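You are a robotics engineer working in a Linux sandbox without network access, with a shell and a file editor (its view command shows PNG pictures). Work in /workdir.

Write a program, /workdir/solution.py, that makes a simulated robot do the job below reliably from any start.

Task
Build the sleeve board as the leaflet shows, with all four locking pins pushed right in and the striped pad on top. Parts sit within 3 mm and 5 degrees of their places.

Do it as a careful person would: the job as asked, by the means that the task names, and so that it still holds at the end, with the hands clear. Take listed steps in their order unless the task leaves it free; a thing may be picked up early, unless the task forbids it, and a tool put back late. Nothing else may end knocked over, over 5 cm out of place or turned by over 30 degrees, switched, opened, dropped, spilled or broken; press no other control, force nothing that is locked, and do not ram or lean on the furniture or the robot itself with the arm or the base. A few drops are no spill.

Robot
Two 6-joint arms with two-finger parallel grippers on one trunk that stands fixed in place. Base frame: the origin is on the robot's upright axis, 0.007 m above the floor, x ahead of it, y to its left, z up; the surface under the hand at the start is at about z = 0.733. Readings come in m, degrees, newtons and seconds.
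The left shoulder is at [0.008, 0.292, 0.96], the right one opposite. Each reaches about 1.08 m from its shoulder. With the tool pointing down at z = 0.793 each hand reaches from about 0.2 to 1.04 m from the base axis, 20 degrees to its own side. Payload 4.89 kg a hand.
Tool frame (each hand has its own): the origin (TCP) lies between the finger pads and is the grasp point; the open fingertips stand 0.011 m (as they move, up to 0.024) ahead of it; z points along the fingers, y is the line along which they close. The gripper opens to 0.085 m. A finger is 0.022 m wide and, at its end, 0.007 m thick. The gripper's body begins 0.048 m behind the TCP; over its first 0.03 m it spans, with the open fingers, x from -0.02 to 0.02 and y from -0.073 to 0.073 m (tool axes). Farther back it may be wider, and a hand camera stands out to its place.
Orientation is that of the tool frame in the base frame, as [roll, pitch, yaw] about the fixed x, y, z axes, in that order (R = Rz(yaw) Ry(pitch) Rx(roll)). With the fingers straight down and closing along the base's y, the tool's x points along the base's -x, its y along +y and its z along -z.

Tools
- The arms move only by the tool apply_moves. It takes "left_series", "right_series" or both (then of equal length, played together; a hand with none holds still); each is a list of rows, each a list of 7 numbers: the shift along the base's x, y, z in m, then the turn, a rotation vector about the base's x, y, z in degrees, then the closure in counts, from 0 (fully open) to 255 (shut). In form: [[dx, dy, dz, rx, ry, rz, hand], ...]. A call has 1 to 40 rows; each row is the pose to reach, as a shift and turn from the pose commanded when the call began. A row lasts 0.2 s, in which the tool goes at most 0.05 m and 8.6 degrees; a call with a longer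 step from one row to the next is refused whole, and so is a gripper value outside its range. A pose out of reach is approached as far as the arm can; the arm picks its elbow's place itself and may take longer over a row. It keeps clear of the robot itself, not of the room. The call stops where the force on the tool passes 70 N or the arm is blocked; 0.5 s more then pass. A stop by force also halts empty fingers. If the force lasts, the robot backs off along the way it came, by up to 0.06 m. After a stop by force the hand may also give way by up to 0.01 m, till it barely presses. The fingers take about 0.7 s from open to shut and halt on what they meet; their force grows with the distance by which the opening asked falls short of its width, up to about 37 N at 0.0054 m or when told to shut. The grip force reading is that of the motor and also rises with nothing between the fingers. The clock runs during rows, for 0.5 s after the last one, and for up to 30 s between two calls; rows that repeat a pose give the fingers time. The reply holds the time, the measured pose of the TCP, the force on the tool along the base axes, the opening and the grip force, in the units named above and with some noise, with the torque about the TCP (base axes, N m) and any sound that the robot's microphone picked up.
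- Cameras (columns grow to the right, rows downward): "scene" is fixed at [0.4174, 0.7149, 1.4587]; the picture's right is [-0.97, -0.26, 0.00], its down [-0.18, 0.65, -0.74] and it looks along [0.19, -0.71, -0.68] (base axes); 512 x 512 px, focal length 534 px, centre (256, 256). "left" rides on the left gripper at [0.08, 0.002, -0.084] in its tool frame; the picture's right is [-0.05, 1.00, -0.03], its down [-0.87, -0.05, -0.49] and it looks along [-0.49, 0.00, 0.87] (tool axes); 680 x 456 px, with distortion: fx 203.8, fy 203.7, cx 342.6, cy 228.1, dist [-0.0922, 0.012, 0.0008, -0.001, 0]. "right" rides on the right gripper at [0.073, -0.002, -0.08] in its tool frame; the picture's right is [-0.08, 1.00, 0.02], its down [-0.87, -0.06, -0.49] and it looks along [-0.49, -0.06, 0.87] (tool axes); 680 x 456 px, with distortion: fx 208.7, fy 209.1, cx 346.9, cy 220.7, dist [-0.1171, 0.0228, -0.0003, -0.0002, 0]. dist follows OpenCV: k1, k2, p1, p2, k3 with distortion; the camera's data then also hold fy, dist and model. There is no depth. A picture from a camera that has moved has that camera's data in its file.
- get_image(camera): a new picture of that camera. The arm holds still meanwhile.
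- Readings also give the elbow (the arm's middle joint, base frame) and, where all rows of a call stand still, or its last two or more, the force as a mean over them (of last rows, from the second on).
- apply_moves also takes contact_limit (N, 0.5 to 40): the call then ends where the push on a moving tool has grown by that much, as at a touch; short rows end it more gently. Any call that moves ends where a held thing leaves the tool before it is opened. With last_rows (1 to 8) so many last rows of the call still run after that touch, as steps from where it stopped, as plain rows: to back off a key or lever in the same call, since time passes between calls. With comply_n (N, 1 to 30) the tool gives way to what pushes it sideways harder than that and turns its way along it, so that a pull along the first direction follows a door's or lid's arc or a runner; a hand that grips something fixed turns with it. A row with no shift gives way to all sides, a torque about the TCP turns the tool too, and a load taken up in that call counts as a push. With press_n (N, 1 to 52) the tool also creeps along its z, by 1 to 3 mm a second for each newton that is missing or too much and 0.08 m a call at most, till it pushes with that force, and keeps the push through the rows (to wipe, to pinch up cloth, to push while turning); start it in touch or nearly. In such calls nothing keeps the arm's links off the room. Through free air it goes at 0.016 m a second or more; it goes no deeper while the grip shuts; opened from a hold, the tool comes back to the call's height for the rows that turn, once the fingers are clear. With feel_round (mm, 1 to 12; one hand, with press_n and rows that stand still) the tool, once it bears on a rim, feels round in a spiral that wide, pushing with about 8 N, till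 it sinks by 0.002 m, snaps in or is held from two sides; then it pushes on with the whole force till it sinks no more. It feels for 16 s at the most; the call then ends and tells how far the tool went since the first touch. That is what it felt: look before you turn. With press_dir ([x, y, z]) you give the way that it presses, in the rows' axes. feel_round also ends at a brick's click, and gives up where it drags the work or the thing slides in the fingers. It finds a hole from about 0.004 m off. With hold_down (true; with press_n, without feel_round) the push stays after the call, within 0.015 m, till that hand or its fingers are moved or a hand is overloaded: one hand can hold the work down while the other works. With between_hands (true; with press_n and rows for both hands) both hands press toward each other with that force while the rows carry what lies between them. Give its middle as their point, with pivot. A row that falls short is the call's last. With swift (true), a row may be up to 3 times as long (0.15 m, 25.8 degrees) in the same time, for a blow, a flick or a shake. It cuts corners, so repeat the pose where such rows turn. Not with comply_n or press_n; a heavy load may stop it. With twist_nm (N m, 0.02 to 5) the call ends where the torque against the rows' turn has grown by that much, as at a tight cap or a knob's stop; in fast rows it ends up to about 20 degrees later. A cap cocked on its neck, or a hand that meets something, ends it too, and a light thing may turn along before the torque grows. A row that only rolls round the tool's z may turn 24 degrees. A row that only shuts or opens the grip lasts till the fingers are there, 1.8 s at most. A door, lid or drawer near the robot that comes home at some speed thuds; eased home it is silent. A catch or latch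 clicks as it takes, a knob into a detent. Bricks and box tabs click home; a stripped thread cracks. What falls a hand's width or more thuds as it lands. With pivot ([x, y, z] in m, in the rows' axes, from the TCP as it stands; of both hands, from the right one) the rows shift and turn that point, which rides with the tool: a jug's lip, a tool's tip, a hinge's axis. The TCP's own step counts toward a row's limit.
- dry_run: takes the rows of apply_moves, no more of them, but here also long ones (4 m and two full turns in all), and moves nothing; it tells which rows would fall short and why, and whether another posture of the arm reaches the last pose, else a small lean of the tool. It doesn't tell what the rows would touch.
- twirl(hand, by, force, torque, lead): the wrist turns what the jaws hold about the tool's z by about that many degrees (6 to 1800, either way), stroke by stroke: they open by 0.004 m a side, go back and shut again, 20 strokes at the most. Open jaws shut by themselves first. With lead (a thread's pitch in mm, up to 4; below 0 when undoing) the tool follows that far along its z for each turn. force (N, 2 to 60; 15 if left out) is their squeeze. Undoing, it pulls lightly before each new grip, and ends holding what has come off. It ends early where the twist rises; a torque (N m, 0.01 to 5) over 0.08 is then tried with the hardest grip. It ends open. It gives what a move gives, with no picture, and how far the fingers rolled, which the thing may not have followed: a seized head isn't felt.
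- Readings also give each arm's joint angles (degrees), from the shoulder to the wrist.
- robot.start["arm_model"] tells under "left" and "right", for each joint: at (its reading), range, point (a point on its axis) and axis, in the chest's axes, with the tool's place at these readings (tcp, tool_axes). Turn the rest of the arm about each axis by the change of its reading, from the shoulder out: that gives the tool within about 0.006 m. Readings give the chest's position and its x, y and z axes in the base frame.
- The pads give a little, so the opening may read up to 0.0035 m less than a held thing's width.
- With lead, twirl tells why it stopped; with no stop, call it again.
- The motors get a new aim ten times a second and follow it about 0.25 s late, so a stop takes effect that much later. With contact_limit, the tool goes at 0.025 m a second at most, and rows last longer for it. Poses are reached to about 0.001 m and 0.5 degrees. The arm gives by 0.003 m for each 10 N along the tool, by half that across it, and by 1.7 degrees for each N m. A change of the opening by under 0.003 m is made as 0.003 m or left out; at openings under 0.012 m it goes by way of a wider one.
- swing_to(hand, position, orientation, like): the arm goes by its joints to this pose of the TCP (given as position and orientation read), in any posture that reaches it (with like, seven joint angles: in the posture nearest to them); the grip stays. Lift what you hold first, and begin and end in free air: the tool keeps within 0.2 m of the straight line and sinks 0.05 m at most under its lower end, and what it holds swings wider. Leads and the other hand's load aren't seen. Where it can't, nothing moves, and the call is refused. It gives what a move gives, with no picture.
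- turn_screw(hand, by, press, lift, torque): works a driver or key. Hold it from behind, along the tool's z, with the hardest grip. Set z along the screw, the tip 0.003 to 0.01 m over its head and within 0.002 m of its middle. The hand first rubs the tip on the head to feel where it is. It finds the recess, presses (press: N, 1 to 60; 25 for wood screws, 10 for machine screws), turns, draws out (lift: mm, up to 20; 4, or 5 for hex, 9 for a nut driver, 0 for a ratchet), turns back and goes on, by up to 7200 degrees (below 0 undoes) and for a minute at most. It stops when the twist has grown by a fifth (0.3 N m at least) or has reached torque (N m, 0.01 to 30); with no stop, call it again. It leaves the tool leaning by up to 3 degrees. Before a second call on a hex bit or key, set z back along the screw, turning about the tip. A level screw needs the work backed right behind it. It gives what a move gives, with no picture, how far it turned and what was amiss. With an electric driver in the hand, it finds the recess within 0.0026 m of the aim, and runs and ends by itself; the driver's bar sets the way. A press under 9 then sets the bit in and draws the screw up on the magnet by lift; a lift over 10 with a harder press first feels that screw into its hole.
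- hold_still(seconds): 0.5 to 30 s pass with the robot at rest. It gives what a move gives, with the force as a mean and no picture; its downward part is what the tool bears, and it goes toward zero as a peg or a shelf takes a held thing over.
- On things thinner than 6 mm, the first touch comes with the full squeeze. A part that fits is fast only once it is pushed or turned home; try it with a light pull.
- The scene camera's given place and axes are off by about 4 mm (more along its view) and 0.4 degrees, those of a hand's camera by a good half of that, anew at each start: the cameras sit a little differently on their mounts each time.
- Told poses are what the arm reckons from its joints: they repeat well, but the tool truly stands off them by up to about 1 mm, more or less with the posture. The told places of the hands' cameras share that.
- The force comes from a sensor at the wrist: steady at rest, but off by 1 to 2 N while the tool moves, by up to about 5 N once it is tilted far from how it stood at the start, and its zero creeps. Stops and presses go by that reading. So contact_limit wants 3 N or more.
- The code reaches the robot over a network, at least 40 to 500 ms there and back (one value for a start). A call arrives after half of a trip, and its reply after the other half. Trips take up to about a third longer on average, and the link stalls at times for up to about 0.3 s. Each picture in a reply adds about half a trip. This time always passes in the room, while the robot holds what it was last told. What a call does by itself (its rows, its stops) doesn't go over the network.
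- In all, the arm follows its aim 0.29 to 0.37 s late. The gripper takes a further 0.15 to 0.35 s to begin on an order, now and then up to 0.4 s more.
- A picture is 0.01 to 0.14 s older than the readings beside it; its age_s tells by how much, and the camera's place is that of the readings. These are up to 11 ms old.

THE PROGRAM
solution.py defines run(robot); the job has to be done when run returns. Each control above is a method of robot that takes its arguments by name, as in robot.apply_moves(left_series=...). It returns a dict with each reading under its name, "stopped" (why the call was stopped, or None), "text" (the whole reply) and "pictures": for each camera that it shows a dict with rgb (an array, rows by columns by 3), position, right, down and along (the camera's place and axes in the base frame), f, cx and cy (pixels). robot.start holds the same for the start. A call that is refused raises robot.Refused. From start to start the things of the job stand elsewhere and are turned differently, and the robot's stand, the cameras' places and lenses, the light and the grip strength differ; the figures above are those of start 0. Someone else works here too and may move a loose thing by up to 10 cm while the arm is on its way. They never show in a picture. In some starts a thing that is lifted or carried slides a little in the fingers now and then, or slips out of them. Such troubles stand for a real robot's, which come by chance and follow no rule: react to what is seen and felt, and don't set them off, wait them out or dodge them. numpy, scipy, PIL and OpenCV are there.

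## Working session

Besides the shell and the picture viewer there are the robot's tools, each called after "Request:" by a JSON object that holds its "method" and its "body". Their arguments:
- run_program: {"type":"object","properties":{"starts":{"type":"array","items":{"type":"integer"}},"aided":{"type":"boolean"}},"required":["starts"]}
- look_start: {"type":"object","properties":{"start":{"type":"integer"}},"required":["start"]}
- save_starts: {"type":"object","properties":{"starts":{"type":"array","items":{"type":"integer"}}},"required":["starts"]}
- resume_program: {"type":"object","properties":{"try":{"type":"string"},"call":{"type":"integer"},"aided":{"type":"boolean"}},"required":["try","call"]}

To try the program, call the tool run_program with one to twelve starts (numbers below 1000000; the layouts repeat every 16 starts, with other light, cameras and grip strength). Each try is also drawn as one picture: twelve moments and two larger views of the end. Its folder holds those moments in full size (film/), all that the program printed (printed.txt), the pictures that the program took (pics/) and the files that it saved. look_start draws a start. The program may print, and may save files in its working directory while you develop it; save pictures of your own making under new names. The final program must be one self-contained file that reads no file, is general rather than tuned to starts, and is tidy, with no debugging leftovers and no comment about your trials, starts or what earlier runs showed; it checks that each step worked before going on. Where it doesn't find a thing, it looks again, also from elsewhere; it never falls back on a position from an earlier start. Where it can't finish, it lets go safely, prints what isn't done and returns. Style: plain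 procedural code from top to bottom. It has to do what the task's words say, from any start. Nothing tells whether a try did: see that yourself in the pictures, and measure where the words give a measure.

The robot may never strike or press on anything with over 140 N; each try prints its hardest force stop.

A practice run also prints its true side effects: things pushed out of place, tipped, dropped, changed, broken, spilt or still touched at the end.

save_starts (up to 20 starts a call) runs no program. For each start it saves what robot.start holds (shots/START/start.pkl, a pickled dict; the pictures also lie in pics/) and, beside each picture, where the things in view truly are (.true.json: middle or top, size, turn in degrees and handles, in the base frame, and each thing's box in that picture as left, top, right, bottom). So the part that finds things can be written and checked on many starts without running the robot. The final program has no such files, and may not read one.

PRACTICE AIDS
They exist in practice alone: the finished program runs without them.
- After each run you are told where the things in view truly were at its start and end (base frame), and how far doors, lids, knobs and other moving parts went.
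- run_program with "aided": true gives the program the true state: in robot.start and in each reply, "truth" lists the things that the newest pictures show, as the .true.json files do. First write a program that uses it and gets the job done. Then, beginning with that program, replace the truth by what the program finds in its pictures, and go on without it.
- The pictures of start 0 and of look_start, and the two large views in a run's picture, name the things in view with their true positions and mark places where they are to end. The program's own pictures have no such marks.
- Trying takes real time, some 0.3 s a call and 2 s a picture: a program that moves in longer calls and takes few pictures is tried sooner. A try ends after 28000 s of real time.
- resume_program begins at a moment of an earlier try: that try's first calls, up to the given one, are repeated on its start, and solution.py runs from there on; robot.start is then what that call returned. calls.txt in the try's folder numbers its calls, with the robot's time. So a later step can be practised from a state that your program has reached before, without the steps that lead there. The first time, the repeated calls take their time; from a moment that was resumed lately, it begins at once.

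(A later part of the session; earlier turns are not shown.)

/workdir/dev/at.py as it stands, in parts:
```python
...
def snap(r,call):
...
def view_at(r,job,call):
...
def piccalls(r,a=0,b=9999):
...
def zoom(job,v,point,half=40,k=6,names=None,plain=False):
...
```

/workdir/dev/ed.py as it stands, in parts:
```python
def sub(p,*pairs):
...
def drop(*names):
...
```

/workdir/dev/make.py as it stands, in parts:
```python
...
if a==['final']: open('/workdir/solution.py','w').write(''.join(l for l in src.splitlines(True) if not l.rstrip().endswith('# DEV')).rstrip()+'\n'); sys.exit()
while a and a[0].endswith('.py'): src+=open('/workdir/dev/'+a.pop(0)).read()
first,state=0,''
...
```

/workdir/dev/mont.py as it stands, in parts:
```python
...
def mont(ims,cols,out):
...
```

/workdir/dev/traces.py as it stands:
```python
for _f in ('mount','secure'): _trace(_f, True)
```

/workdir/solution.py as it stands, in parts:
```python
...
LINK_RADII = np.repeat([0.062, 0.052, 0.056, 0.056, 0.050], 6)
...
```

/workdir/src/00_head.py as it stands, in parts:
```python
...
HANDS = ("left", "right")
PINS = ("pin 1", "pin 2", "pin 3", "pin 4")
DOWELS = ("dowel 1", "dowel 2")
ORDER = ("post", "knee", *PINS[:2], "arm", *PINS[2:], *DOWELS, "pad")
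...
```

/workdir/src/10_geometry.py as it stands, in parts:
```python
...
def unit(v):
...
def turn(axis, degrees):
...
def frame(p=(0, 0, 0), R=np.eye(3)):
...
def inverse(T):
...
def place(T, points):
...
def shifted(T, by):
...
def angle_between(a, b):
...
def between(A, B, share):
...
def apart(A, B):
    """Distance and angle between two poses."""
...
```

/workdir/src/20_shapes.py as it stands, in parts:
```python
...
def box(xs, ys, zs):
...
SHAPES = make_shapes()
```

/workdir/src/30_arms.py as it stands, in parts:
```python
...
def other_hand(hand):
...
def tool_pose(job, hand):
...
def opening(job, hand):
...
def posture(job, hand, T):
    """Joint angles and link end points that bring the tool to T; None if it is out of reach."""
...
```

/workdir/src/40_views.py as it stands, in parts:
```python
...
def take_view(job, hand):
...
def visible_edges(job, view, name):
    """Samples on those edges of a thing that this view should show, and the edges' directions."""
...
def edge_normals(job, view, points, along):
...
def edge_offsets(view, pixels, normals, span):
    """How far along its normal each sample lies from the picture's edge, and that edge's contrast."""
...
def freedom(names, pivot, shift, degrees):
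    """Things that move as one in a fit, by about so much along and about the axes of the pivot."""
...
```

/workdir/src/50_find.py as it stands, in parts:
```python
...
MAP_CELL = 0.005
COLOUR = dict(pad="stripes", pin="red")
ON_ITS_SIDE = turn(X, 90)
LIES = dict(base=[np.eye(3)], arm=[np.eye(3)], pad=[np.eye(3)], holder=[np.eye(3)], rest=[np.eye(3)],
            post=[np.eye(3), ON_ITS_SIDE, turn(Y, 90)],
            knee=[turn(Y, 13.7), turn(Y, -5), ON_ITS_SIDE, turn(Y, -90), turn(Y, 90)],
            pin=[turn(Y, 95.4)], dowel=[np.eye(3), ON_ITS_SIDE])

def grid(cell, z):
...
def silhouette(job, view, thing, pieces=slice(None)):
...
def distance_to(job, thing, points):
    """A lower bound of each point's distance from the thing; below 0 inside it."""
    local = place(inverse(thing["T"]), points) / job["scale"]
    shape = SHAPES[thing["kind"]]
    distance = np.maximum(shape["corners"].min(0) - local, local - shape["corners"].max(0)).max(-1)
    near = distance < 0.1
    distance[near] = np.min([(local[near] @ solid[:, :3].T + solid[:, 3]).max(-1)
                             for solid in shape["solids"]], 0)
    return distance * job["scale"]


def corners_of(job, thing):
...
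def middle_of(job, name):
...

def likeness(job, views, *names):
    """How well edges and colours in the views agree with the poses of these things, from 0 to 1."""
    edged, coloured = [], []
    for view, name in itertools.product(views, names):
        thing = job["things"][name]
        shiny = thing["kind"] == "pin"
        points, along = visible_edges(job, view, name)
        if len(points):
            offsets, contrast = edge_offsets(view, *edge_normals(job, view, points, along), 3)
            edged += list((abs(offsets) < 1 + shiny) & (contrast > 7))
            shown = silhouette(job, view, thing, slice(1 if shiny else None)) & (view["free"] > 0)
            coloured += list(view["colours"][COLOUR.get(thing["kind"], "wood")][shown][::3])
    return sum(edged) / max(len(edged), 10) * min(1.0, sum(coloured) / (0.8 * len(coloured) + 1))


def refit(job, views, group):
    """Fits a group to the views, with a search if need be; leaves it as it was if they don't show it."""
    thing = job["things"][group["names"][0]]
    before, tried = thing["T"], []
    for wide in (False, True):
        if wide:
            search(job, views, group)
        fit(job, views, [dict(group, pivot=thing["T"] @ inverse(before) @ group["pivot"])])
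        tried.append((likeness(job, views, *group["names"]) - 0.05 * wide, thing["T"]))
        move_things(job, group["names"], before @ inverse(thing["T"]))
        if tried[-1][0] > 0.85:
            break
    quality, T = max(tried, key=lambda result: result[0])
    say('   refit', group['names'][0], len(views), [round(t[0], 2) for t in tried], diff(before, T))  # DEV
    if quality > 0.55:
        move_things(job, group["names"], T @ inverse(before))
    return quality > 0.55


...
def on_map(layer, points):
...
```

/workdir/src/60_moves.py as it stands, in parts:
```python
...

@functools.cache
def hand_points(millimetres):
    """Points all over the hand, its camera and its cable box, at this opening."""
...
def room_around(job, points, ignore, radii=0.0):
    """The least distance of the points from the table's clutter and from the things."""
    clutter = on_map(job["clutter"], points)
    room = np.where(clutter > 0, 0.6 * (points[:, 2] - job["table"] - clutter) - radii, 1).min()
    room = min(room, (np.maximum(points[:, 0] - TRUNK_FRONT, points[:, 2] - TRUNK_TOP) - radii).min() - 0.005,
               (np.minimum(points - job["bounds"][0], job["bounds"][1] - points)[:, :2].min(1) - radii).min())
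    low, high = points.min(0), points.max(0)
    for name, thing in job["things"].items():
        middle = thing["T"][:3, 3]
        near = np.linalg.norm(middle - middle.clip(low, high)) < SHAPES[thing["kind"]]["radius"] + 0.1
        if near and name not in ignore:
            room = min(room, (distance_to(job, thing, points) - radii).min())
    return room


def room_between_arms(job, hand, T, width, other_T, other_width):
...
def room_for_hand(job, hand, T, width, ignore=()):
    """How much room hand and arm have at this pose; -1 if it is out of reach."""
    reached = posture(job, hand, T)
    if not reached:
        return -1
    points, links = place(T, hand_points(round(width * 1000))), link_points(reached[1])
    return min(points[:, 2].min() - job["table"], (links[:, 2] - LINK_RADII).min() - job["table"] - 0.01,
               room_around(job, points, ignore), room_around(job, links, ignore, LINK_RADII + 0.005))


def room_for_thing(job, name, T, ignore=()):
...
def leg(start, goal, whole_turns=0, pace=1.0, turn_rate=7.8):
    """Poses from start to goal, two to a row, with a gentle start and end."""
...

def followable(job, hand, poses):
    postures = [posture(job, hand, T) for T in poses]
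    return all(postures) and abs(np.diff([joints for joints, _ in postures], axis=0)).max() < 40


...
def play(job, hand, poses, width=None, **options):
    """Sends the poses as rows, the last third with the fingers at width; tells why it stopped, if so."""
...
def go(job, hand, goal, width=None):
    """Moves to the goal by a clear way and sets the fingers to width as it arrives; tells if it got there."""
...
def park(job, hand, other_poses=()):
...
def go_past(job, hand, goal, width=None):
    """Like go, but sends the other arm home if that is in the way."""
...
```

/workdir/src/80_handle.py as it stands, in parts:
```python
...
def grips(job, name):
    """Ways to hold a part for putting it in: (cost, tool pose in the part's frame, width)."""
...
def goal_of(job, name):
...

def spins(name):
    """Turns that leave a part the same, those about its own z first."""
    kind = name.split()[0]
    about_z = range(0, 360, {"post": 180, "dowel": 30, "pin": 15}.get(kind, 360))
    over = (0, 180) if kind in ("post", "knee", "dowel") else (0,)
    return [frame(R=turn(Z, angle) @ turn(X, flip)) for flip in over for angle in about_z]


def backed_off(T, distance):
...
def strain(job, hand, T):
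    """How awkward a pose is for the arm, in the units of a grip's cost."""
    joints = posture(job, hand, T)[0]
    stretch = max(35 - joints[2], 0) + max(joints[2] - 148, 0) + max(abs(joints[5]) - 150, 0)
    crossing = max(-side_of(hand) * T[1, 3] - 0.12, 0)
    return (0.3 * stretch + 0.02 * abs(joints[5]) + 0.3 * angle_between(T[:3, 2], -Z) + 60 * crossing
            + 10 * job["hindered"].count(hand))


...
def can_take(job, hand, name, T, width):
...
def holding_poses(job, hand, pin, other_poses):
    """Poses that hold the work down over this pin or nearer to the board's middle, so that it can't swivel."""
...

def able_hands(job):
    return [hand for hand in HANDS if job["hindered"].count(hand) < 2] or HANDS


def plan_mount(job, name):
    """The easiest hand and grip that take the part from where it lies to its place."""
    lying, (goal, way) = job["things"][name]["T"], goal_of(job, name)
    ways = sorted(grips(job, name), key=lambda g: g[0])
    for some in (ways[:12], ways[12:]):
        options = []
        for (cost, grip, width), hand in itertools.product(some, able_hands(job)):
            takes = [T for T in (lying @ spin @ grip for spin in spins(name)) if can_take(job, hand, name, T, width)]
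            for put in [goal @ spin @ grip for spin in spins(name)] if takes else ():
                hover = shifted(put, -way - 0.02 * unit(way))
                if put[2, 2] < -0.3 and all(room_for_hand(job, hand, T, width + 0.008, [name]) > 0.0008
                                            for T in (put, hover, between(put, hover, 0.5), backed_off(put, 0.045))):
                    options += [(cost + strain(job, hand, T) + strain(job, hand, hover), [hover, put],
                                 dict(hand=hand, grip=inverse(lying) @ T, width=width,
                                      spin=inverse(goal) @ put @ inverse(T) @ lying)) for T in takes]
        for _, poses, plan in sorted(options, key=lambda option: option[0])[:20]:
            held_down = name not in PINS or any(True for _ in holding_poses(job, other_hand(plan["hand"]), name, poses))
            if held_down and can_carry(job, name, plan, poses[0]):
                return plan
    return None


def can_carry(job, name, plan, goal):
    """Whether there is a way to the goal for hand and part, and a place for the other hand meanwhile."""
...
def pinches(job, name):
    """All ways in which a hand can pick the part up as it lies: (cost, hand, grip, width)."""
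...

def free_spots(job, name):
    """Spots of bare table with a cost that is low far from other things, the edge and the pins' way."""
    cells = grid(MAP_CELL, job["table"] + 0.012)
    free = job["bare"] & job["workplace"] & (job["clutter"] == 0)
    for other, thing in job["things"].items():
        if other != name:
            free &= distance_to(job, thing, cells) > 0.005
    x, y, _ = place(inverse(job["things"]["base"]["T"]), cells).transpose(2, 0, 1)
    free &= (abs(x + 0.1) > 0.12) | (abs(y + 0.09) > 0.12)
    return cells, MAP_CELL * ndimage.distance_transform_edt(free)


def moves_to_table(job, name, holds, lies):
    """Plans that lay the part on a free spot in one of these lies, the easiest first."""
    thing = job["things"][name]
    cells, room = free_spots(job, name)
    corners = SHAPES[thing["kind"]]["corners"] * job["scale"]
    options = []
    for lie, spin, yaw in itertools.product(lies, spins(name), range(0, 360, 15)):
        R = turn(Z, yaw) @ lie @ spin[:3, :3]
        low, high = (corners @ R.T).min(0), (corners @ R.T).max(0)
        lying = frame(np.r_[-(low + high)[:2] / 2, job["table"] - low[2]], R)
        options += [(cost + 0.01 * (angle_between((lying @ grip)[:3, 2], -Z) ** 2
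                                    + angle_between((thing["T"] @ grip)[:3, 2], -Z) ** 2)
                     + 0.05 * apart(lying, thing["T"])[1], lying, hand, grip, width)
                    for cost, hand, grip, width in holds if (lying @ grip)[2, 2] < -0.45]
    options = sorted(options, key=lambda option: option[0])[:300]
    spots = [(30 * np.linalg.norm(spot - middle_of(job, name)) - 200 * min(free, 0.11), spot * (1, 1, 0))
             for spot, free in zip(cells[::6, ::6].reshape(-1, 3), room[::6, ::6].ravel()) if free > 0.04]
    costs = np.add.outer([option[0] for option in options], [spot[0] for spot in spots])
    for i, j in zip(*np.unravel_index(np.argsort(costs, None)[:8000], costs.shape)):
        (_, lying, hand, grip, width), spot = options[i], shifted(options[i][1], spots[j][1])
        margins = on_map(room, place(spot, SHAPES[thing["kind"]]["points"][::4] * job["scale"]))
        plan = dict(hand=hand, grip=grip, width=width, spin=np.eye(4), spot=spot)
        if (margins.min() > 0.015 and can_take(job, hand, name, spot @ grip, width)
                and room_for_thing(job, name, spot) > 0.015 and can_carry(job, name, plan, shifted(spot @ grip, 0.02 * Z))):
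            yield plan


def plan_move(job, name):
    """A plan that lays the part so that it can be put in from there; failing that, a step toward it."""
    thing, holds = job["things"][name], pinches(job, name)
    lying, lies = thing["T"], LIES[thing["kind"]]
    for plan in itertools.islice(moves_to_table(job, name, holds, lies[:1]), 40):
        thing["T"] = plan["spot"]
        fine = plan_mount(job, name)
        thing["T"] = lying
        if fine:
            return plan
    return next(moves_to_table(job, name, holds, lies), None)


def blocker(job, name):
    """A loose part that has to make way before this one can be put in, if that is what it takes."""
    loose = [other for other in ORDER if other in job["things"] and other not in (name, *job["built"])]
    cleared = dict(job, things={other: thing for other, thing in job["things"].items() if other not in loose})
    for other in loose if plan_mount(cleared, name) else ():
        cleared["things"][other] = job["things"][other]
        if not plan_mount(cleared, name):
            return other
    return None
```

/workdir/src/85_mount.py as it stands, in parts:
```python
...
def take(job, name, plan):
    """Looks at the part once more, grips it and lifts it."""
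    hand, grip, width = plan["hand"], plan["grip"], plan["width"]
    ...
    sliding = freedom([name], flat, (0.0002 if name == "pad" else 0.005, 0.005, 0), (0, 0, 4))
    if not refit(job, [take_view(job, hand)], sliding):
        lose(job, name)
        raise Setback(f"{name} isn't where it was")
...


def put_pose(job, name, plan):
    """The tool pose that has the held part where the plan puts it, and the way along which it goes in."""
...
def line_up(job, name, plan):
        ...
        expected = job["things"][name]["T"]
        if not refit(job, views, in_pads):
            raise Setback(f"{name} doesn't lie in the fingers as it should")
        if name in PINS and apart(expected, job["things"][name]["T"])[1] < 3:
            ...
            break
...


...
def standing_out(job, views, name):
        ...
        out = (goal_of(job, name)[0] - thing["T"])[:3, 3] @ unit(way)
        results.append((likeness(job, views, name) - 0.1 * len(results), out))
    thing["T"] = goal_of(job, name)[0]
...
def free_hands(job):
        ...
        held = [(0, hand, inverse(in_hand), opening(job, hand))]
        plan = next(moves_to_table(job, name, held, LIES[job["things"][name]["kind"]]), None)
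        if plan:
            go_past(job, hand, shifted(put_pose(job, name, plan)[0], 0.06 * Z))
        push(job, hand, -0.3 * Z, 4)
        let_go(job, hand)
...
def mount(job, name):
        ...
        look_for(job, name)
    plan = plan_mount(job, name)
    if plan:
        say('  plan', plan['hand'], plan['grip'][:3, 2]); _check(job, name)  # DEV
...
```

```bash
cd /workdir && export OPENBLAS_NUM_THREADS=1 && python3 - <<'E'
import sys; sys.path.insert(0,'dev')
from ed import *
sub('60','''    return min(points[:, 2].min() - job["table"], (links[:, 2] - LINK_RADII).min() - job["table"] - 0.01,
               room_around(job, points, ignore), room_around(job, links, ignore, LINK_RADII + 0.005))
''','''    room = min(points[:, 2].min(), (links[:, 2] - LINK_RADII).min() - 0.01) - job["table"]
    if room < -0.003:
        return room
    return min(room, room_around(job, points, ignore), room_around(job, links, ignore, LINK_RADII + 0.005))
''','''        near = np.linalg.norm(middle - middle.clip(low, high)) < SHAPES[thing["kind"]]["radius"] + 0.1
''','''        near = np.linalg.norm(middle - middle.clip(low, high)) < SHAPES[thing["kind"]]["radius"] + 0.05
''')
sub('50','dowel=[np.eye(3), ON_ITS_SIDE])','dowel=[np.eye(3), turn(Y, 90)])','near = distance < 0.1\n','near = distance < 0.05\n')
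drop('free_spots','moves_to_table','plan_move','plan_mount')
put('''
def ways_in(job, name):
    """The hands and grips that can put the part in: (cost, hand, grip, width, tool poses before and at its place)."""
    goal, way = goal_of(job, name)
    found = []
    for (cost, grip, width), hand in itertools.product(sorted(grips(job, name), key=lambda g: g[0]), able_hands(job)):
        for put in [goal @ spin @ grip for spin in spins(name)][::1 + 2 * (name in DOWELS)]:
            hover = shifted(put, -way - 0.02 * unit(way))
            if put[2, 2] < -0.3 and all(room_for_hand(job, hand, T, width + 0.008, [name]) > 0.0008
                                        for T in (put, hover, between(put, hover, 0.5), backed_off(put, 0.045))):
                found.append((cost + strain(job, hand, hover), hand, grip, width, (hover, put)))
    return sorted(found, key=lambda option: option[0])


def plan_mount(job, name, ways):
    """The easiest of these ways in by which the part can be taken as it lies."""
    lying, goal = job["things"][name]["T"], goal_of(job, name)[0]
    options = [(cost + strain(job, hand, T), hand, T, width, poses)
               for cost, hand, grip, width, poses in ways
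               for T in lying @ spins(name) @ grip if T[2, 2] < -0.3 and posture(job, hand, T)]
    options.sort(key=lambda option: option[0])
    takes = (option for option in options if can_take(job, option[1], name, *option[2:4]))
    for _, hand, T, width, (hover, put) in itertools.islice(takes, 25):
        plan = dict(hand=hand, grip=inverse(lying) @ T, width=width, spin=inverse(goal) @ put @ inverse(T) @ lying)
        held_down = name not in PINS or any(True for _ in holding_poses(job, other_hand(hand), name, (hover, put)))
        if held_down and can_carry(job, name, plan, hover):
            return plan
    return None
''', after='able_hands')
put('''
def free_places(job, name, lie):
    """Poses in which the part would lie free on bare table, out of the pins' way, each with a cost."""
    thing, cells = job["things"][name], grid(MAP_CELL, job["table"] + 0.012)
    x, y, _ = place(inverse(job["things"]["base"]["T"]), cells).transpose(2, 0, 1)
    free = job["bare"] & job["workplace"] & ((abs(x + 0.1) > 0.12) | (abs(y + 0.09) > 0.12))
    for other in job["things"].values():
        free &= (other is thing) | (distance_to(job, other, cells) > 0.005)
    room = MAP_CELL * ndimage.distance_transform_edt(free)
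    spots = cells[::4, ::4][free[::4, ::4]] * (1, 1, 0)
    found = []
    for yaw in range(0, 360, 15):
        R = turn(Z, yaw) @ lie
        corners = corners_of(job, dict(thing, T=frame(R=R)))
        lying = frame(np.r_[-corners.mean(0)[:2], job["table"] - corners[:, 2].min()], R)
        outline = place(lying, SHAPES[thing["kind"]]["points"][::7] * job["scale"])
        margins = on_map(room, spots[:, None] + outline).min(1)
        costs = (30 * np.linalg.norm((spots - middle_of(job, name))[:, :2], axis=1) - 400 * margins.clip(0, 0.07)
                 + 1000 * (margins < 0.015))
        while len(costs) and costs.min() < 500:
            best = costs.argmin()
            found.append((costs[best], shifted(lying, spots[best])))
            costs[np.linalg.norm(spots - spots[best], axis=1) < 0.09] = 1000
    return found


def moves_to_table(job, name, holds, lie):
    """Plans that lay the part on a free place in this lie, the easiest first."""
    now, places, options = job["things"][name]["T"], free_places(job, name, lie), []
    for hand in HANDS:
        upright = []
        for cost, _, grip, width in (hold for hold in holds if hold[1] == hand):
            spin = min(spins(name), key=lambda spin: lie[2] @ (spin @ grip)[:3, 2])
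            leans = [angle_between(R @ grip[:3, 2], -Z) for R in (now[:3, :3], lie @ spin[:3, :3])]
            low = place(places[0][1] @ spin @ grip, hand_points(round(1000 * width)))[:, 2].min() if places else 0
            if leans[1] < 63 and low > job["table"] + 0.001:
                upright.append((cost + 0.01 * np.square(leans).sum(), grip, width, spin))
        for cost, grip, width, spin in sorted(upright, key=lambda option: option[0])[:8]:
            options += [(cost + more + strain(job, hand, spot @ spin @ grip) + strain(job, hand, now @ grip),
                         dict(hand=hand, grip=grip, width=width, spin=np.eye(4), spot=spot @ spin))
                        for more, spot in places if posture(job, hand, spot @ spin @ grip)]
    plans = (plan for _, plan in sorted(options, key=lambda option: option[0])
             if can_take(job, plan["hand"], name, plan["spot"] @ plan["grip"], plan["width"])
             and room_for_thing(job, name, plan["spot"]) > 0.015)
    offered = []
    for plan in itertools.islice(plans, 400):
        if all(apart(plan["spot"], T)[0] > 0.05 or apart(plan["spot"], T)[1] > 40 for T in offered):
            offered.append(plan["spot"])
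            if can_carry(job, name, plan, shifted(plan["spot"] @ plan["grip"], 0.02 * Z)):
                yield plan


def plan_move(job, name):
    """A plan that lays the part so that it can be put in from there; failing that, a step toward it."""
    thing, holds, ways = job["things"][name], pinches(job, name), ways_in(job, name)
    lies = LIES[thing["kind"]]
    for plan in itertools.islice(moves_to_table(job, name, holds, lies[0]), 30 if ways else 0):
        if plan_mount(dict(job, things={**job["things"], name: dict(thing, T=plan["spot"])}), name, ways):
            return plan
    return next((plan for lie in lies for plan in moves_to_table(job, name, holds, lie)), None)


def blocker(job, name):
    """A loose part that has to make way before this one can be put in, if that is what it takes."""
    spots = np.array([middle_of(job, name), goal_of(job, name)[0][:3, 3]])
    loose = [other for other in ORDER if other in job["things"] and other not in (name, *job["built"])
             and distance_to(job, job["things"][other], spots).min() < 0.15]
    for count in (1, 2, 3):
        for gone in itertools.combinations(loose, count):
            cleared = dict(job, things={other: thing for other, thing in job["things"].items() if other not in gone})
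            if plan_mount(cleared, name, ways_in(cleared, name)):
                return gone[0]
    return None
''', after='pinches')
put('''
def blocker(job, name):
    """A loose part that has to make way before this one can be put in, if that is what it takes."""
    spots = np.array([middle_of(job, name), goal_of(job, name)[0][:3, 3]])
    loose = [other for other in ORDER if other in job["things"] and other not in (name, *job["built"])
             and distance_to(job, job["things"][other], spots).min() < 0.15]
    culprit = None
    while loose:
        cleared = dict(job, things={other: thing for other, thing in job["things"].items() if other not in loose})
        if not plan_mount(cleared, name, ways_in(cleared, name)):
            break
        culprit = loose.pop()
    return culprit
''')
sub('80','''    return [frame(R=turn(Z, angle) @ turn(X, flip)) for flip in over for angle in about_z]''','''    return np.array([frame(R=turn(Z, angle) @ turn(X, flip)) for flip in over for angle in about_z])''','def spins(name):','@functools.cache\ndef spins(name):')
sub('85','plan = plan_mount(job, name)\n','plan = plan_mount(job, name, ways_in(job, name))\n',
'''        plan = next(moves_to_table(job, name, held, LIES[job["things"][name]["kind"]]), None)
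        if plan:
            go_past(job, hand, shifted(put_pose(job, name, plan)[0], 0.06 * Z))
''','''        plans = (plan for lie in LIES[job["things"][name]["kind"]] for plan in moves_to_table(job, name, held, lie))
        for plan in itertools.islice(plans, 10):
            over = shifted(put_pose(job, name, plan)[0], 0.04 * Z)
            park(job, other_hand(hand), [over, tool_pose(job, hand)])
            if go(job, hand, over):
                break
''')
sub('80','''    joints = posture(job, hand, T)[0]
''','''    joints, _ = posture(job, hand, T) or (np.zeros(6), None)
''')
E
(ALL=1 timeout 280 python3 dev/fake.py 5 0 2 4  > /tmp/f1 2>&1 & ALL=1 timeout 280 python3 dev/fake.py 8 10 7 12 > /tmp/f2 2>&1; wait); cat /tmp/f1 /tmp/f2
```

```text
5 0 OK 44s y-0.57 x0.11 pt:l0; MOVE ke:l30; ke:l14; p1:r15; p2:r15; am:l0; p3:r15; p4:r15; d1:r0; d2:r0; pd:l0
0 0 OK 28s y-0.64 x0.24 pt:l0; ke:l14; p1:r15; p2:r15; am:l0; p3:r15; p4:r15; d1:l0; d2:r0; pd:r0
2 0 OK 30s y-0.60 x0.20 pt:l0; MOVE ke:l30; noside knee; ke:l14; p1:r15; p2:r15; am:r0; p3:r15; p4:r15; d1:r0; d2:r0; pd:l35
4 0 OK 30s y-0.60 x0.20 pt:l0; ke:l14; p1:l15; p2:r15; am:l0; p3:r15; p4:r15; d1:r5; d2:r0; MOVE pd:l45; pd:l10
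8 0 OK 36s y-0.60 x0.24 pt:l0; ke:l14; p1:r15; MOVE am:l0; p2:r15; am:l0; p3:r15; p4:r15; d1:r0; d2:r0; pd:r0
10 0 OK 35s y-0.60 x0.10 pt:l0; ke:l14; p1:r21; p2:l10; am:l0; p3:r18; p4:r21; d1:r0; d2:r0; pd:l0
7 0 OK 25s y-0.55 x0.25 pt:l0; ke:l13; p1:r15; p2:r15; am:l0; p3:r15; p4:r15; d1:r0; d2:r0; pd:l0
12 0 OK 26s y-0.61 x0.25 pt:l0; ke:l14; p1:r15; p2:r15; am:l0; p3:r15; p4:r15; d1:r0; d2:r0; pd:r0
```

```bash
cd /workdir && export OPENBLAS_NUM_THREADS=1 && python3 - <<'E'
import sys; sys.path.insert(0,'dev')
from ed import *
put('''
def room_on_way(job, hand, T, width, load=None, alone=False):
    """How much room an arm and its load (name, pose in the hand) have, also from the other arm unless alone."""
    room, other = room_for_hand(job, hand, T, width, load[:1] if load else ()), other_hand(hand)
    if load:
        held = dict(job["things"][load[0]], T=T @ load[1])
        room = min(room, room_for_thing(job, load[0], held["T"]), corners_of(job, held)[:, 2].min() - job["table"])
    if not alone:
        room = min(room, room_between_arms(job, hand, T, width, tool_pose(job, other), opening(job, other)))
    return room


def route(job, hand, start, goal, widths, load=None, alone=False):
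    """The lowest clear way from start to goal, with the fingers going from one width to the other."""
    room = functools.partial(room_on_way, job, hand, load=load, alone=alone)

    def raised(T, height, drawn_in):
        inward = unit((job["shoulder"][hand] - T[:3, 3]) * (1, 1, 0))
        return shifted(T, Z * max(height - T[2, 3], 0) + drawn_in * inward)

    ends = [(T[:3, 3], room(T, width) - 0.002) for T, width in ((start, widths[0]), (goal, max(widths)))]

    def clear(poses, i):
        margin = min([0.015] + [free + 0.1 * np.linalg.norm(poses[i][:3, 3] - p) for p, free in ends])
        return room(poses[i], widths[0] if i < 0.6 * len(poses) else max(widths)) > margin

    heights = [0, *(max(start[2, 3], goal[2, 3]) + np.array([0, 0.04, 0.09, 0.15, 0.22]))]
    for drawn_in, height, turns in itertools.product((0, 0.05, 0.12, -0.08, 0.2), heights, (0, 1, -1)):
        up, over = raised(start, height, drawn_in), raised(goal, height, drawn_in)
        poses = []
        for a, b, whole in ((start, up, 0), (up, over, turns), (over, goal, 0)):
            if a is up or not np.allclose(a, b):
                poses += leg(a, b, whole, 0.7 if load else 1.0, 4 if load and load[0] in ("arm", "pad") else 7.8)
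        scattered = sorted(range(len(poses)), key=lambda i: 2 * i % 5)
        if followable(job, hand, poses) and all(clear(poses, i) for i in scattered):
            return poses
    return None


def go(job, hand, goal, width=None):
    """Moves to the goal by a clear way and sets the fingers to width as it arrives; tells if it got there."""
    start, load = job["aim"][hand], job["load"].get(hand)
    widths = opening(job, hand), opening(job, hand) if width is None else width
    poses = route(job, hand, start, goal, widths, load)
    if not poses and room_on_way(job, hand, start, widths[0], load) < 0.015:
        steps = [leg(start, shifted(start, 0.03 * unit(way))) for way in box((-1, 0, 1), (-1, 0, 1), (0, 1))]
        step = max(steps, key=lambda step: sum(min(room_on_way(job, hand, T, widths[0], load), 0.015) for T in step))
        poses = route(job, hand, step[-1], goal, widths, load)
        poses = poses and step + poses
    if not poses or play(job, hand, poses[1::2] + [goal], width):
        return False
    job["aim"][hand] = between(job["aim"][hand], tool_pose(job, hand), 0.5)
    return apart(tool_pose(job, hand), goal)[0] < 0.005
''', after='followable')
sub('85','''        if not refit(job, views, in_pads):
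''','''        twisted = freedom([name], in_pads["pivot"], (0.01, 0.001, 0.005), (4, 15, 7))
        if not (refit(job, views, in_pads) or refit(job, views, twisted)):
''')
E
python3 dev/make.py
```

```text
(no output)
```

Request:
{"method": "run_program", "body": {"starts": [1,3,6,9], "aided": true}}

```text
start 1: the program ran to its end; ended at 745 s after 273 calls; force stops 0; side effects: none; picture: runs/020_start1/film.png
truly, at the start (base frame, m): base board middle [0.473, 0.058, 0.761], turned -106.0 degrees; straight post middle [0.452, 0.304, 0.809], turned -112.0 degrees; knee post middle [0.814, 0.333, 0.765], turned -107.0 degrees; arm board middle [0.682, 0.036, 0.759], turned -96.0 degrees; locking pin middle [0.412, -0.221, 0.766], turned -63.0 degrees; locking pin middle [0.433, -0.264, 0.766], turned -63.0 degrees; locking pin middle [0.455, -0.307, 0.766], turned -63.0 degrees; locking pin middle [0.477, -0.35, 0.766], turned -63.0 degrees; dowel middle [0.673, -0.302, 0.762], turned 60.0 degrees; dowel middle [0.618, -0.228, 0.762], turned 172.0 degrees; striped pad middle [0.614, 0.116, 0.759], turned -94.0 degrees; pin rest middle [0.445, -0.285, 0.759], turned -63.0 degrees; post holder middle [0.581, 0.484, 0.762], turned -107.0 degrees; sleeve board leaflet middle [0.874, 0.004, 0.876], turned -99.0 degrees; tape measure middle [0.882, -0.463, 0.783], turned -131.0 degrees
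truly, at the end (base frame, m): base board middle [0.474, 0.057, 0.761], turned -106.0 degrees; straight post middle [0.513, 0.191, 0.813], turned -106.0 degrees; knee post middle [0.48, 0.079, 0.813], turned -106.0 degrees; arm board middle [0.682, 0.036, 0.759], turned -96.0 degrees; locking pin middle [0.49, 0.198, 0.762], turned -106.0 degrees; locking pin middle [0.434, -0.264, 0.766], turned -64.0 degrees; locking pin middle [0.455, -0.307, 0.766], turned -65.0 degrees; locking pin middle [0.541, -0.161, 0.755], turned -14.0 degrees; dowel middle [0.673, -0.302, 0.762], turned 60.0 degrees; dowel middle [0.618, -0.228, 0.762], turned 172.0 degrees; striped pad middle [0.614, 0.116, 0.759], turned -94.0 degrees; pin rest middle [0.445, -0.285, 0.759], turned -64.0 degrees; post holder middle [0.581, 0.484, 0.762], turned -107.0 degrees
pin 2 doesn't lie in the fingers as it should
pin 2 doesn't lie in the fingers as it should
pin 2 doesn't lie in the fingers as it should
pin 2 doesn't lie in the fingers as it should
pin 2 doesn't lie in the fingers as it should
pin 2 doesn't lie in the fingers as it should
pin 2 doesn't lie in the fingers as it should
pin 2 doesn't lie in the fingers as it should
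not done, or not seen to be home: pin 2, arm, pin 3, pin 4, dowel 1, dowel 2, pad
real 650 s, cpu 101 s

start 3: the program ran to its end; ended at 819 s after 325 calls; force stops 0; side effects: none; picture: runs/020_start3/film.png
truly, at the start (base frame, m): base board middle [0.687, -0.016, 0.752], turned -96.0 degrees; straight post middle [0.884, 0.296, 0.8], turned -71.0 degrees; knee post middle [0.565, 0.287, 0.756], turned 69.0 degrees; arm board middle [0.942, 0.052, 0.75], turned 91.0 degrees; locking pin middle [0.703, -0.318, 0.757], turned -77.0 degrees; locking pin middle [0.713, -0.364, 0.757], turned -77.0 degrees; locking pin middle [0.724, -0.41, 0.757], turned -77.0 degrees; locking pin middle [0.734, -0.457, 0.757], turned -77.0 degrees; dowel middle [1.008, -0.163, 0.753], turned 117.0 degrees; dowel middle [0.687, -0.233, 0.753], turned 150.0 degrees; striped pad middle [0.833, 0.017, 0.75], turned -88.0 degrees; pin rest middle [0.719, -0.387, 0.75], turned -77.0 degrees; post holder middle [0.715, 0.387, 0.753], turned -127.0 degrees
truly, at the end (base frame, m): base board middle [0.691, -0.015, 0.752], turned -96.0 degrees; straight post middle [0.705, 0.121, 0.803], turned -96.0 degrees; knee post middle [0.693, 0.007, 0.803], turned -96.0 degrees; arm board middle [0.691, -0.015, 0.853], turned -96.0 degrees; locking pin middle [0.682, 0.123, 0.754], turned -96.0 degrees; locking pin middle [0.697, 0.122, 0.853], turned -96.0 degrees; locking pin middle [0.69, 0.042, 0.852], turned -95.0 degrees; locking pin middle [0.673, 0.043, 0.753], turned -97.0 degrees; striped pad middle [0.69, -0.015, 0.871], turned -96.0 degrees
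dowel 1 isn't where it was
dowel 1 isn't where it was
dowel 1 isn't where it was
dowel 1 isn't where it was
the sleeve board is built
real 840 s, cpu 118 s

start 6: the program ran to its end; ended at 675 s after 276 calls; force stops 0; side effects: none; picture: runs/020_start6/film.png
truly, at the start (base frame, m): base board middle [0.644, -0.037, 0.744], turned -96.0 degrees; straight post middle [0.893, 0.221, 0.791], turned 55.0 degrees; knee post middle [0.926, 0.373, 0.748], turned 109.0 degrees; arm board middle [0.8, 0.036, 0.742], turned -87.0 degrees; locking pin middle [0.725, -0.29, 0.749], turned -74.0 degrees; locking pin middle [0.738, -0.335, 0.749], turned -74.0 degrees; locking pin middle [0.751, -0.379, 0.749], turned -74.0 degrees; locking pin middle [0.764, -0.424, 0.749], turned -74.0 degrees; dowel middle [0.931, -0.315, 0.745], turned -55.0 degrees; dowel middle [0.597, -0.28, 0.745], turned 96.0 degrees; striped pad middle [0.903, -0.019, 0.742], turned -86.0 degrees; pin rest middle [0.746, -0.357, 0.742], turned -74.0 degrees; post holder middle [0.729, 0.353, 0.745], turned -39.0 degrees
truly, at the end (base frame, m): base board middle [0.651, -0.038, 0.744], turned -95.0 degrees; straight post middle [0.662, 0.097, 0.794], turned -95.0 degrees; knee post middle [0.652, -0.015, 0.794], turned -95.0 degrees; arm board middle [0.65, -0.037, 0.843], turned -95.0 degrees; locking pin middle [0.632, 0.02, 0.745], turned -95.0 degrees; locking pin middle [0.654, 0.098, 0.843], turned -96.0 degrees; locking pin middle [0.649, 0.019, 0.843], turned -94.0 degrees; locking pin middle [0.639, 0.099, 0.746], turned -95.0 degrees; striped pad middle [0.65, -0.037, 0.862], turned -95.0 degrees
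the sleeve board is built
real 722 s, cpu 98 s

start 9: the program ran to its end; ended at 625 s after 267 calls; force stops 0; side effects: none; picture: runs/020_start9/film.png
truly, at the start (base frame, m): base board middle [0.634, -0.066, 0.743], turned -81.0 degrees; straight post middle [0.512, 0.123, 0.797], turned -115.0 degrees; knee post middle [0.681, 0.351, 0.802], turned -105.0 degrees; arm board middle [0.738, -0.024, 0.742], turned -86.0 degrees; locking pin middle [0.512, -0.348, 0.749], turned -64.0 degrees; locking pin middle [0.535, -0.396, 0.749], turned -64.0 degrees; locking pin middle [0.559, -0.444, 0.749], turned -64.0 degrees; locking pin middle [0.582, -0.492, 0.749], turned -64.0 degrees; dowel middle [0.677, -0.357, 0.745], turned -65.0 degrees; dowel middle [0.508, -0.185, 0.745], turned 168.0 degrees; striped pad middle [0.839, -0.032, 0.742], turned -97.0 degrees; pin rest middle [0.548, -0.419, 0.742], turned -64.0 degrees; post holder middle [0.583, 0.289, 0.744], turned 64.0 degrees
truly, at the end (base frame, m): base board middle [0.635, -0.065, 0.743], turned -81.0 degrees; straight post middle [0.612, 0.088, 0.801], turned -82.0 degrees; knee post middle [0.631, -0.039, 0.801], turned -82.0 degrees; arm board middle [0.634, -0.064, 0.857], turned -82.0 degrees; locking pin middle [0.585, 0.084, 0.746], turned -81.0 degrees; locking pin middle [0.617, -0.002, 0.857], turned -82.0 degrees; locking pin middle [0.602, 0.087, 0.856], turned -82.0 degrees; locking pin middle [0.599, -0.006, 0.745], turned -81.0 degrees; striped pad middle [0.633, -0.064, 0.878], turned -82.0 degrees; pin rest middle [0.548, -0.42, 0.742], turned -64.0 degrees; post holder middle [0.583, 0.289, 0.744], turned 64.0 degrees
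the sleeve board is built
real 693 s, cpu 97 s
```

```bash
cd /workdir && export OPENBLAS_NUM_THREADS=1; dev/tr 020_start1 | grep -v " -> " | sed -n '/mount pin 2/,$p' | head -18 | cut -c1-120; dev/tr 020_start3 | grep -v " -> " | sed -n '/mount dowel 1/,$p' | grep -v SETB | head -18 | cut -c1-120; cat > dev/lineup.py <<'E'
"""helper: job with the part in the hand, as planned, at a later call"""
from at import *
t1._check=lambda *a:None
def held(r,call,name):
    job=snap(r,call); p=plan_mount(job,name,ways_in(job,name)); job['load'][p['hand']]=(name,inverse(p['grip'])); return job,p
if __name__=='__main__':
    r,c,n=sys.argv[1],int(sys.argv[2]),sys.argv[3]; job,p=held(r,c,n); vs=[view_at(r,job,i) for i in piccalls(r,0,c)[-2:]]
    mont([zoom(job,v,middle_of(job,n),*map(int,sys.argv[4:6]),plain=pl) for v in vs for pl in (1,0)],4,'/workdir/v/a.png'); print([likeness(job,[v],n) for v in vs])
E
```

```text
110 >> mount pin 2
110 plan right [1. 0. 0.3]
112 refit pin 2 1 [(1.0)] [ 0. 0.1 -1.5] [ 1.3 -0. 0. ]
115 width 0.01543 0.0147 [-0.4 0. 1.3]
120 refit pin 2 2 [(0.43), (0.31)] [-1.4 0. -1.2] [ 0.5 1.4 -0. ]
120 refit pin 2 2 [(0.44), (0.36)] [-1.6 1.9 -1.2] [3.3 2.2 1.9]
120 SETBACK pin 2 doesn't lie in the fingers as it should
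125 >> mount pin 2
131 plan right [1. 0. 0.3]
133 refit pin 2 1 [(0.75), (0.71)] [-0.1 0.1 0.9] [0.9 0. 0.1]
136 width 0.01543 0.0147 [-0.5 -0.3 0.4]
141 refit pin 2 2 [(0.38), (0.41)] [-0.9 0.4 -8.5] [ 1. -0.1 0.5]
141 refit pin 2 2 [(0.41), (0.36)] [-0.2 1.2 -0.3] [2.1 1.1 0.1]
141 SETBACK pin 2 doesn't lie in the fingers as it should
146 >> mount pin 2
152 plan right [1. 0. 0.3]
154 refit pin 2 1 [(0.8), (0.76)] [-0.1 0.5 0.7] [1.3 0. 0.1]
157 width 0.01543 0.0147 [-0.1 -0.2 0.6]
204 >> mount dowel 1
204 plan right [ 0. -0. -1.]
206 refit dowel 1 1 [(0.49), (0.45)] [0.7 0.4 0. ] [-0. 0. 1.6]
206 >> mount dowel 1
213 plan right [ 0.1 0. -1. ]
215 refit dowel 1 1 [(0.53), (0.49)] [-0.4 0.2 0. ] [-0. 0. -0.3]
215 >> mount dowel 1
221 plan right [ 0. 0. -1.]
223 refit dowel 1 1 [(0.49), (-0.05)] [-0.7 0. 0. ] [-0. 0. -1.2]
223 >> mount dowel 1
229 plan right [ 0. 0. -1.]
231 refit dowel 1 1 [(0.54), (-0.05)] [0.3 0.5 0. ] [ 0. 0. -1.]
231 >> mount dowel 1
237 plan right [-0. -0.1 -1. ]
239 refit dowel 1 1 [(0.54), (0.56)] [0.6 0.3 0. ] [-0. 0. -4.9]
242 width 0.01135 0.0112 [1.1 0.1 0.1]
247 refit dowel 1 2 [(0.79), (0.74)] [ 0.1 -0.1 -0.4] [ 1.7 -0. 0. ]
247 refit arm 2 [(0.92)] [ 0.1 -0.2 -0. ] [-0. 0. -0.]
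```

```bash
cd /workdir && export OPENBLAS_NUM_THREADS=1; cat > /tmp/a.py <<'E'
import sys; sys.path.insert(0,'/workdir/dev')
from lineup import *
ims=[]
def parts(job,v,n):
    th=job['things'][n]; p,a=visible_edges(job,v,n); o,c=edge_offsets(v,*edge_normals(job,v,p,a),3) if len(p) else (np.zeros(0),)*2; sh=silhouette(job,v,th,slice(1 if th['kind']=='pin' else None))&(v['free']>0)
    return len(p),round(float(np.mean((abs(o)<1)&(c>7))),2),int(sh.sum()),round(float(v['colours'][COLOUR.get(th['kind'],'wood')][sh].mean()),2)
r,c,n='020_start1',120,'pin 2'; job,p=held(r,c,n)
for i in piccalls(r,0,c)[-2:]:
    v=view_at(r,job,i); ims+=[zoom(job,v,middle_of(job,n),55,3,plain=pl) for pl in (1,0)]; print(parts(job,v,n))
r,n='020_start3','dowel 1'; job=snap(r,204)
for i in (206,208):
    v=view_at(r,job,i if i==206 else piccalls(r,207)[0]); ims+=[zoom(job,v,middle_of(job,n),33,5,plain=pl) for pl in (1,0)]; print(parts(job,v,n))
mont(ims,4,'/workdir/v/a.png')
E
python3 /tmp/a.py; sed -n '/^def parts/,/return len/p' /tmp/a.py >> dev/at.py
```

```text
(56, 0.46, 29, 0.21)
(53, 0.6, 359, 0.48)
(53, 0.62, 434, 0.5)
(54, 0.94, 180, 0.91)
```

View /workdir/v/a.png

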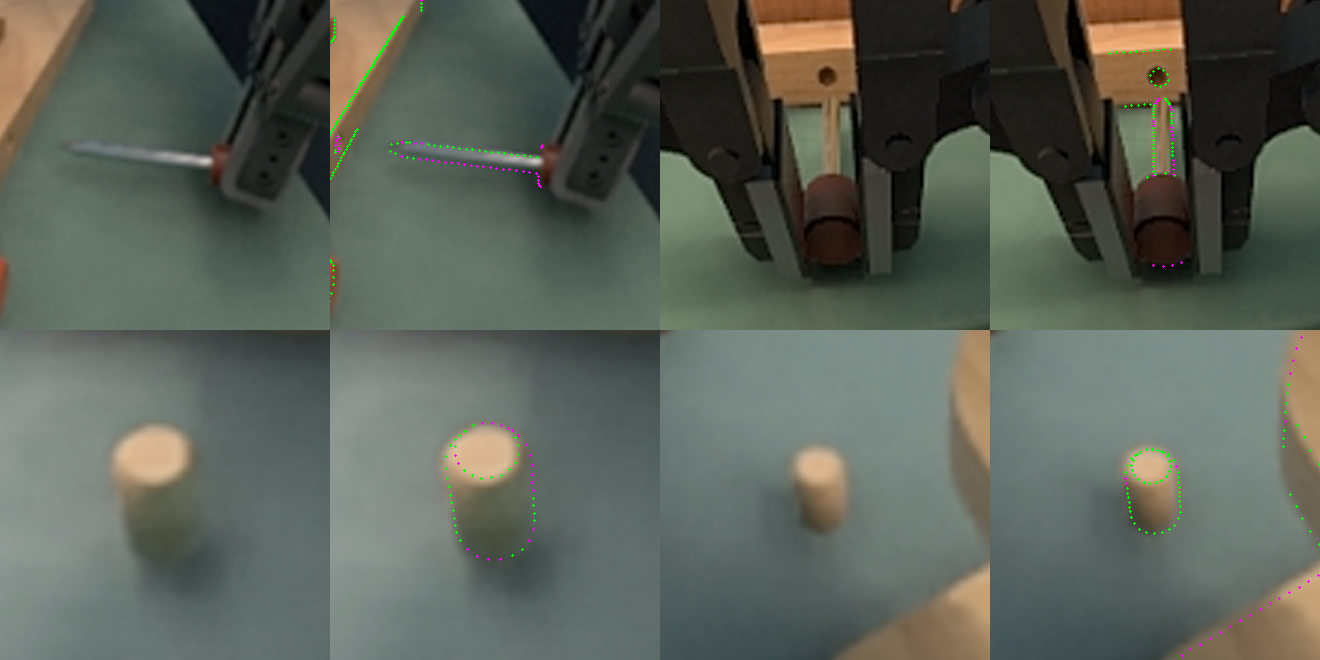

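```bash
cd /workdir && export OPENBLAS_NUM_THREADS=1 && python3 - <<'E'
import sys; sys.path.insert(0,'dev')
from ed import *
sub('50','def likeness(job, views, *names):','def likeness(job, views, *names, coloured_share=0.7):','(0.8 * len(coloured) + 1)','(coloured_share * len(coloured) + 1)',
'likeness(job, views, *group["names"]) - 0.05','likeness(job, views, *group["names"], coloured_share=0.3) - 0.05')
sub('85','likeness(job, views, name) - 0.1 * len','likeness(job, views, name, coloured_share=0.3) - 0.1 * len',
'''    if not refit(job, [take_view(job, hand)], sliding):
''','''    found_again = name in job["lost"] and np.linalg.norm(job["lost"][name] - middle_of(job, name)) < 0.004
    if not refit(job, [take_view(job, hand)], sliding) and not found_again:
''','''        if not (refit(job, views, in_pads) or refit(job, views, twisted)):
''','''        regripped = name in job["lost"] and abs(opening(job, hand) - plan["width"]) < 0.002
        if not (refit(job, views, in_pads) or refit(job, views, twisted) or regripped):
''')
E
python3 dev/make.py
```

```text
(no output)
```

Request:
{"method": "run_program", "body": {"starts": [11,13,14,15], "aided": true}}

```text
start 11: the program ran to its end; ended at 893 s after 342 calls; force stops 0; side effects: none; picture: runs/021_start11/film.png
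truly, at the start (base frame, m): base board middle [0.541, -0.083, 0.755], turned -97.0 degrees; straight post middle [0.549, 0.28, 0.806], turned -48.0 degrees; knee post middle [0.773, 0.333, 0.809], turned -63.0 degrees; arm board middle [0.672, -0.12, 0.754], turned -114.0 degrees; locking pin middle [0.502, -0.334, 0.761], turned -98.0 degrees; locking pin middle [0.495, -0.384, 0.761], turned -98.0 degrees; locking pin middle [0.489, -0.434, 0.761], turned -98.0 degrees; locking pin middle [0.482, -0.483, 0.761], turned -98.0 degrees; dowel middle [0.644, -0.382, 0.757], turned 164.0 degrees; dowel middle [0.685, -0.367, 0.757], turned -47.0 degrees; striped pad middle [0.77, -0.137, 0.754], turned -110.0 degrees; pin rest middle [0.493, -0.409, 0.754], turned -98.0 degrees; post holder middle [0.822, 0.235, 0.756], turned -56.0 degrees
truly, at the end (base frame, m): base board middle [0.575, -0.087, 0.755], turned -96.0 degrees; straight post middle [0.592, 0.058, 0.809], turned -97.0 degrees; knee post middle [0.578, -0.063, 0.809], turned -97.0 degrees; arm board middle [0.575, -0.087, 0.862], turned -97.0 degrees; locking pin middle [0.565, 0.061, 0.757], turned -96.0 degrees; locking pin middle [0.575, -0.026, 0.862], turned -97.0 degrees; locking pin middle [0.583, 0.058, 0.861], turned -96.0 degrees; locking pin middle [0.55, -0.024, 0.756], turned -96.0 degrees; striped pad middle [0.575, -0.087, 0.882], turned -97.0 degrees; pin rest middle [0.493, -0.411, 0.754], turned -99.0 degrees
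not done, or not seen to be home: pin 2
real 1419 s, cpu 100 s

start 13: the program ran to its end; ended at 719 s after 293 calls; force stops 0; side effects: none; picture: runs/021_start13/film.png
truly, at the start (base frame, m): base board middle [0.59, 0.043, 0.757], turned -97.0 degrees; straight post middle [0.482, 0.109, 0.811], turned -111.0 degrees; knee post middle [0.757, 0.393, 0.805], turned 78.0 degrees; arm board middle [0.827, 0.035, 0.755], turned 86.0 degrees; locking pin middle [0.642, -0.291, 0.763], turned -92.0 degrees; locking pin middle [0.641, -0.345, 0.763], turned -91.0 degrees; locking pin middle [0.639, -0.399, 0.763], turned -91.0 degrees; locking pin middle [0.638, -0.453, 0.763], turned -91.0 degrees; dowel middle [0.548, -0.41, 0.758], turned -51.0 degrees; dowel middle [0.799, -0.299, 0.758], turned 139.0 degrees; striped pad middle [0.729, 0.015, 0.755], turned -87.0 degrees; pin rest middle [0.641, -0.372, 0.755], turned -91.0 degrees; post holder middle [0.591, 0.378, 0.758], turned -103.0 degrees
truly, at the end (base frame, m): base board middle [0.591, 0.043, 0.757], turned -97.0 degrees; straight post middle [0.611, 0.198, 0.815], turned -97.0 degrees; knee post middle [0.595, 0.069, 0.815], turned -97.0 degrees; arm board middle [0.592, 0.043, 0.871], turned -97.0 degrees; locking pin middle [0.573, 0.111, 0.758], turned -97.0 degrees; locking pin middle [0.592, 0.108, 0.872], turned -97.0 degrees; locking pin middle [0.602, 0.2, 0.871], turned -97.0 degrees; locking pin middle [0.584, 0.201, 0.759], turned -97.0 degrees; striped pad middle [0.591, 0.043, 0.893], turned -97.0 degrees; post holder middle [0.591, 0.378, 0.758], turned -103.0 degrees; pin rest middle [0.641, -0.371, 0.755], turned -91.0 degrees
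dowel 2 slipped out of the fingers
the sleeve board is built
real 982 s, cpu 102 s

start 14: the program ran to its end; ended at 644 s after 280 calls; force stops 0; side effects: none; picture: runs/021_start14/film.png
truly, at the start (base frame, m): base board middle [0.671, -0.025, 0.758], turned -85.0 degrees; straight post middle [0.868, 0.291, 0.808], turned -173.0 degrees; knee post middle [0.547, 0.29, 0.762], turned 79.0 degrees; arm board middle [0.776, -0.016, 0.756], turned -86.0 degrees; locking pin middle [0.698, -0.292, 0.763], turned -83.0 degrees; locking pin middle [0.704, -0.342, 0.763], turned -83.0 degrees; locking pin middle [0.71, -0.392, 0.763], turned -83.0 degrees; locking pin middle [0.716, -0.441, 0.763], turned -83.0 degrees; dowel middle [0.875, -0.276, 0.759], turned -159.0 degrees; dowel middle [0.795, -0.459, 0.759], turned -90.0 degrees; striped pad middle [0.89, -0.043, 0.756], turned -86.0 degrees; pin rest middle [0.708, -0.367, 0.756], turned -83.0 degrees; post holder middle [0.72, 0.342, 0.759], turned -85.0 degrees
truly, at the end (base frame, m): base board middle [0.67, -0.024, 0.758], turned -84.0 degrees; straight post middle [0.655, 0.121, 0.812], turned 96.0 degrees; knee post middle [0.667, 0.0, 0.812], turned -84.0 degrees; arm board middle [0.669, -0.024, 0.864], turned -84.0 degrees; locking pin middle [0.629, 0.118, 0.76], turned -84.0 degrees; locking pin middle [0.638, 0.033, 0.759], turned -84.0 degrees; locking pin middle [0.656, 0.035, 0.864], turned -84.0 degrees; locking pin middle [0.646, 0.12, 0.864], turned -84.0 degrees; striped pad middle [0.67, -0.024, 0.884], turned -84.0 degrees
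the sleeve board is built
real 953 s, cpu 91 s

start 15: the program ran to its end; ended at 629 s after 267 calls; force stops 0; side effects: none; picture: runs/021_start15/film.png
truly, at the start (base frame, m): base board middle [0.637, -0.029, 0.749], turned -105.0 degrees; straight post middle [0.87, 0.257, 0.8], turned -106.0 degrees; knee post middle [0.812, 0.398, 0.794], turned -12.0 degrees; arm board middle [0.835, -0.076, 0.747], turned -95.0 degrees; locking pin middle [0.687, -0.364, 0.754], turned -91.0 degrees; locking pin middle [0.685, -0.415, 0.754], turned -91.0 degrees; locking pin middle [0.684, -0.465, 0.754], turned -91.0 degrees; locking pin middle [0.683, -0.516, 0.754], turned -91.0 degrees; dowel middle [0.614, -0.265, 0.75], turned 93.0 degrees; dowel middle [0.827, -0.351, 0.75], turned 150.0 degrees; striped pad middle [0.733, -0.082, 0.747], turned -102.0 degrees; pin rest middle [0.686, -0.44, 0.747], turned -91.0 degrees; post holder middle [0.717, 0.288, 0.75], turned -98.0 degrees
truly, at the end (base frame, m): base board middle [0.639, -0.029, 0.749], turned -105.0 degrees; straight post middle [0.677, 0.113, 0.803], turned 75.0 degrees; knee post middle [0.645, -0.005, 0.803], turned -105.0 degrees; arm board middle [0.639, -0.029, 0.857], turned -105.0 degrees; locking pin middle [0.647, 0.032, 0.857], turned -105.0 degrees; locking pin middle [0.669, 0.115, 0.858], turned -105.0 degrees; locking pin middle [0.63, 0.036, 0.75], turned -105.0 degrees; locking pin middle [0.652, 0.12, 0.751], turned -105.0 degrees; striped pad middle [0.638, -0.029, 0.877], turned -105.0 degrees; pin rest middle [0.687, -0.439, 0.747], turned -92.0 degrees
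the sleeve board is built
real 929 s, cpu 95 s
```

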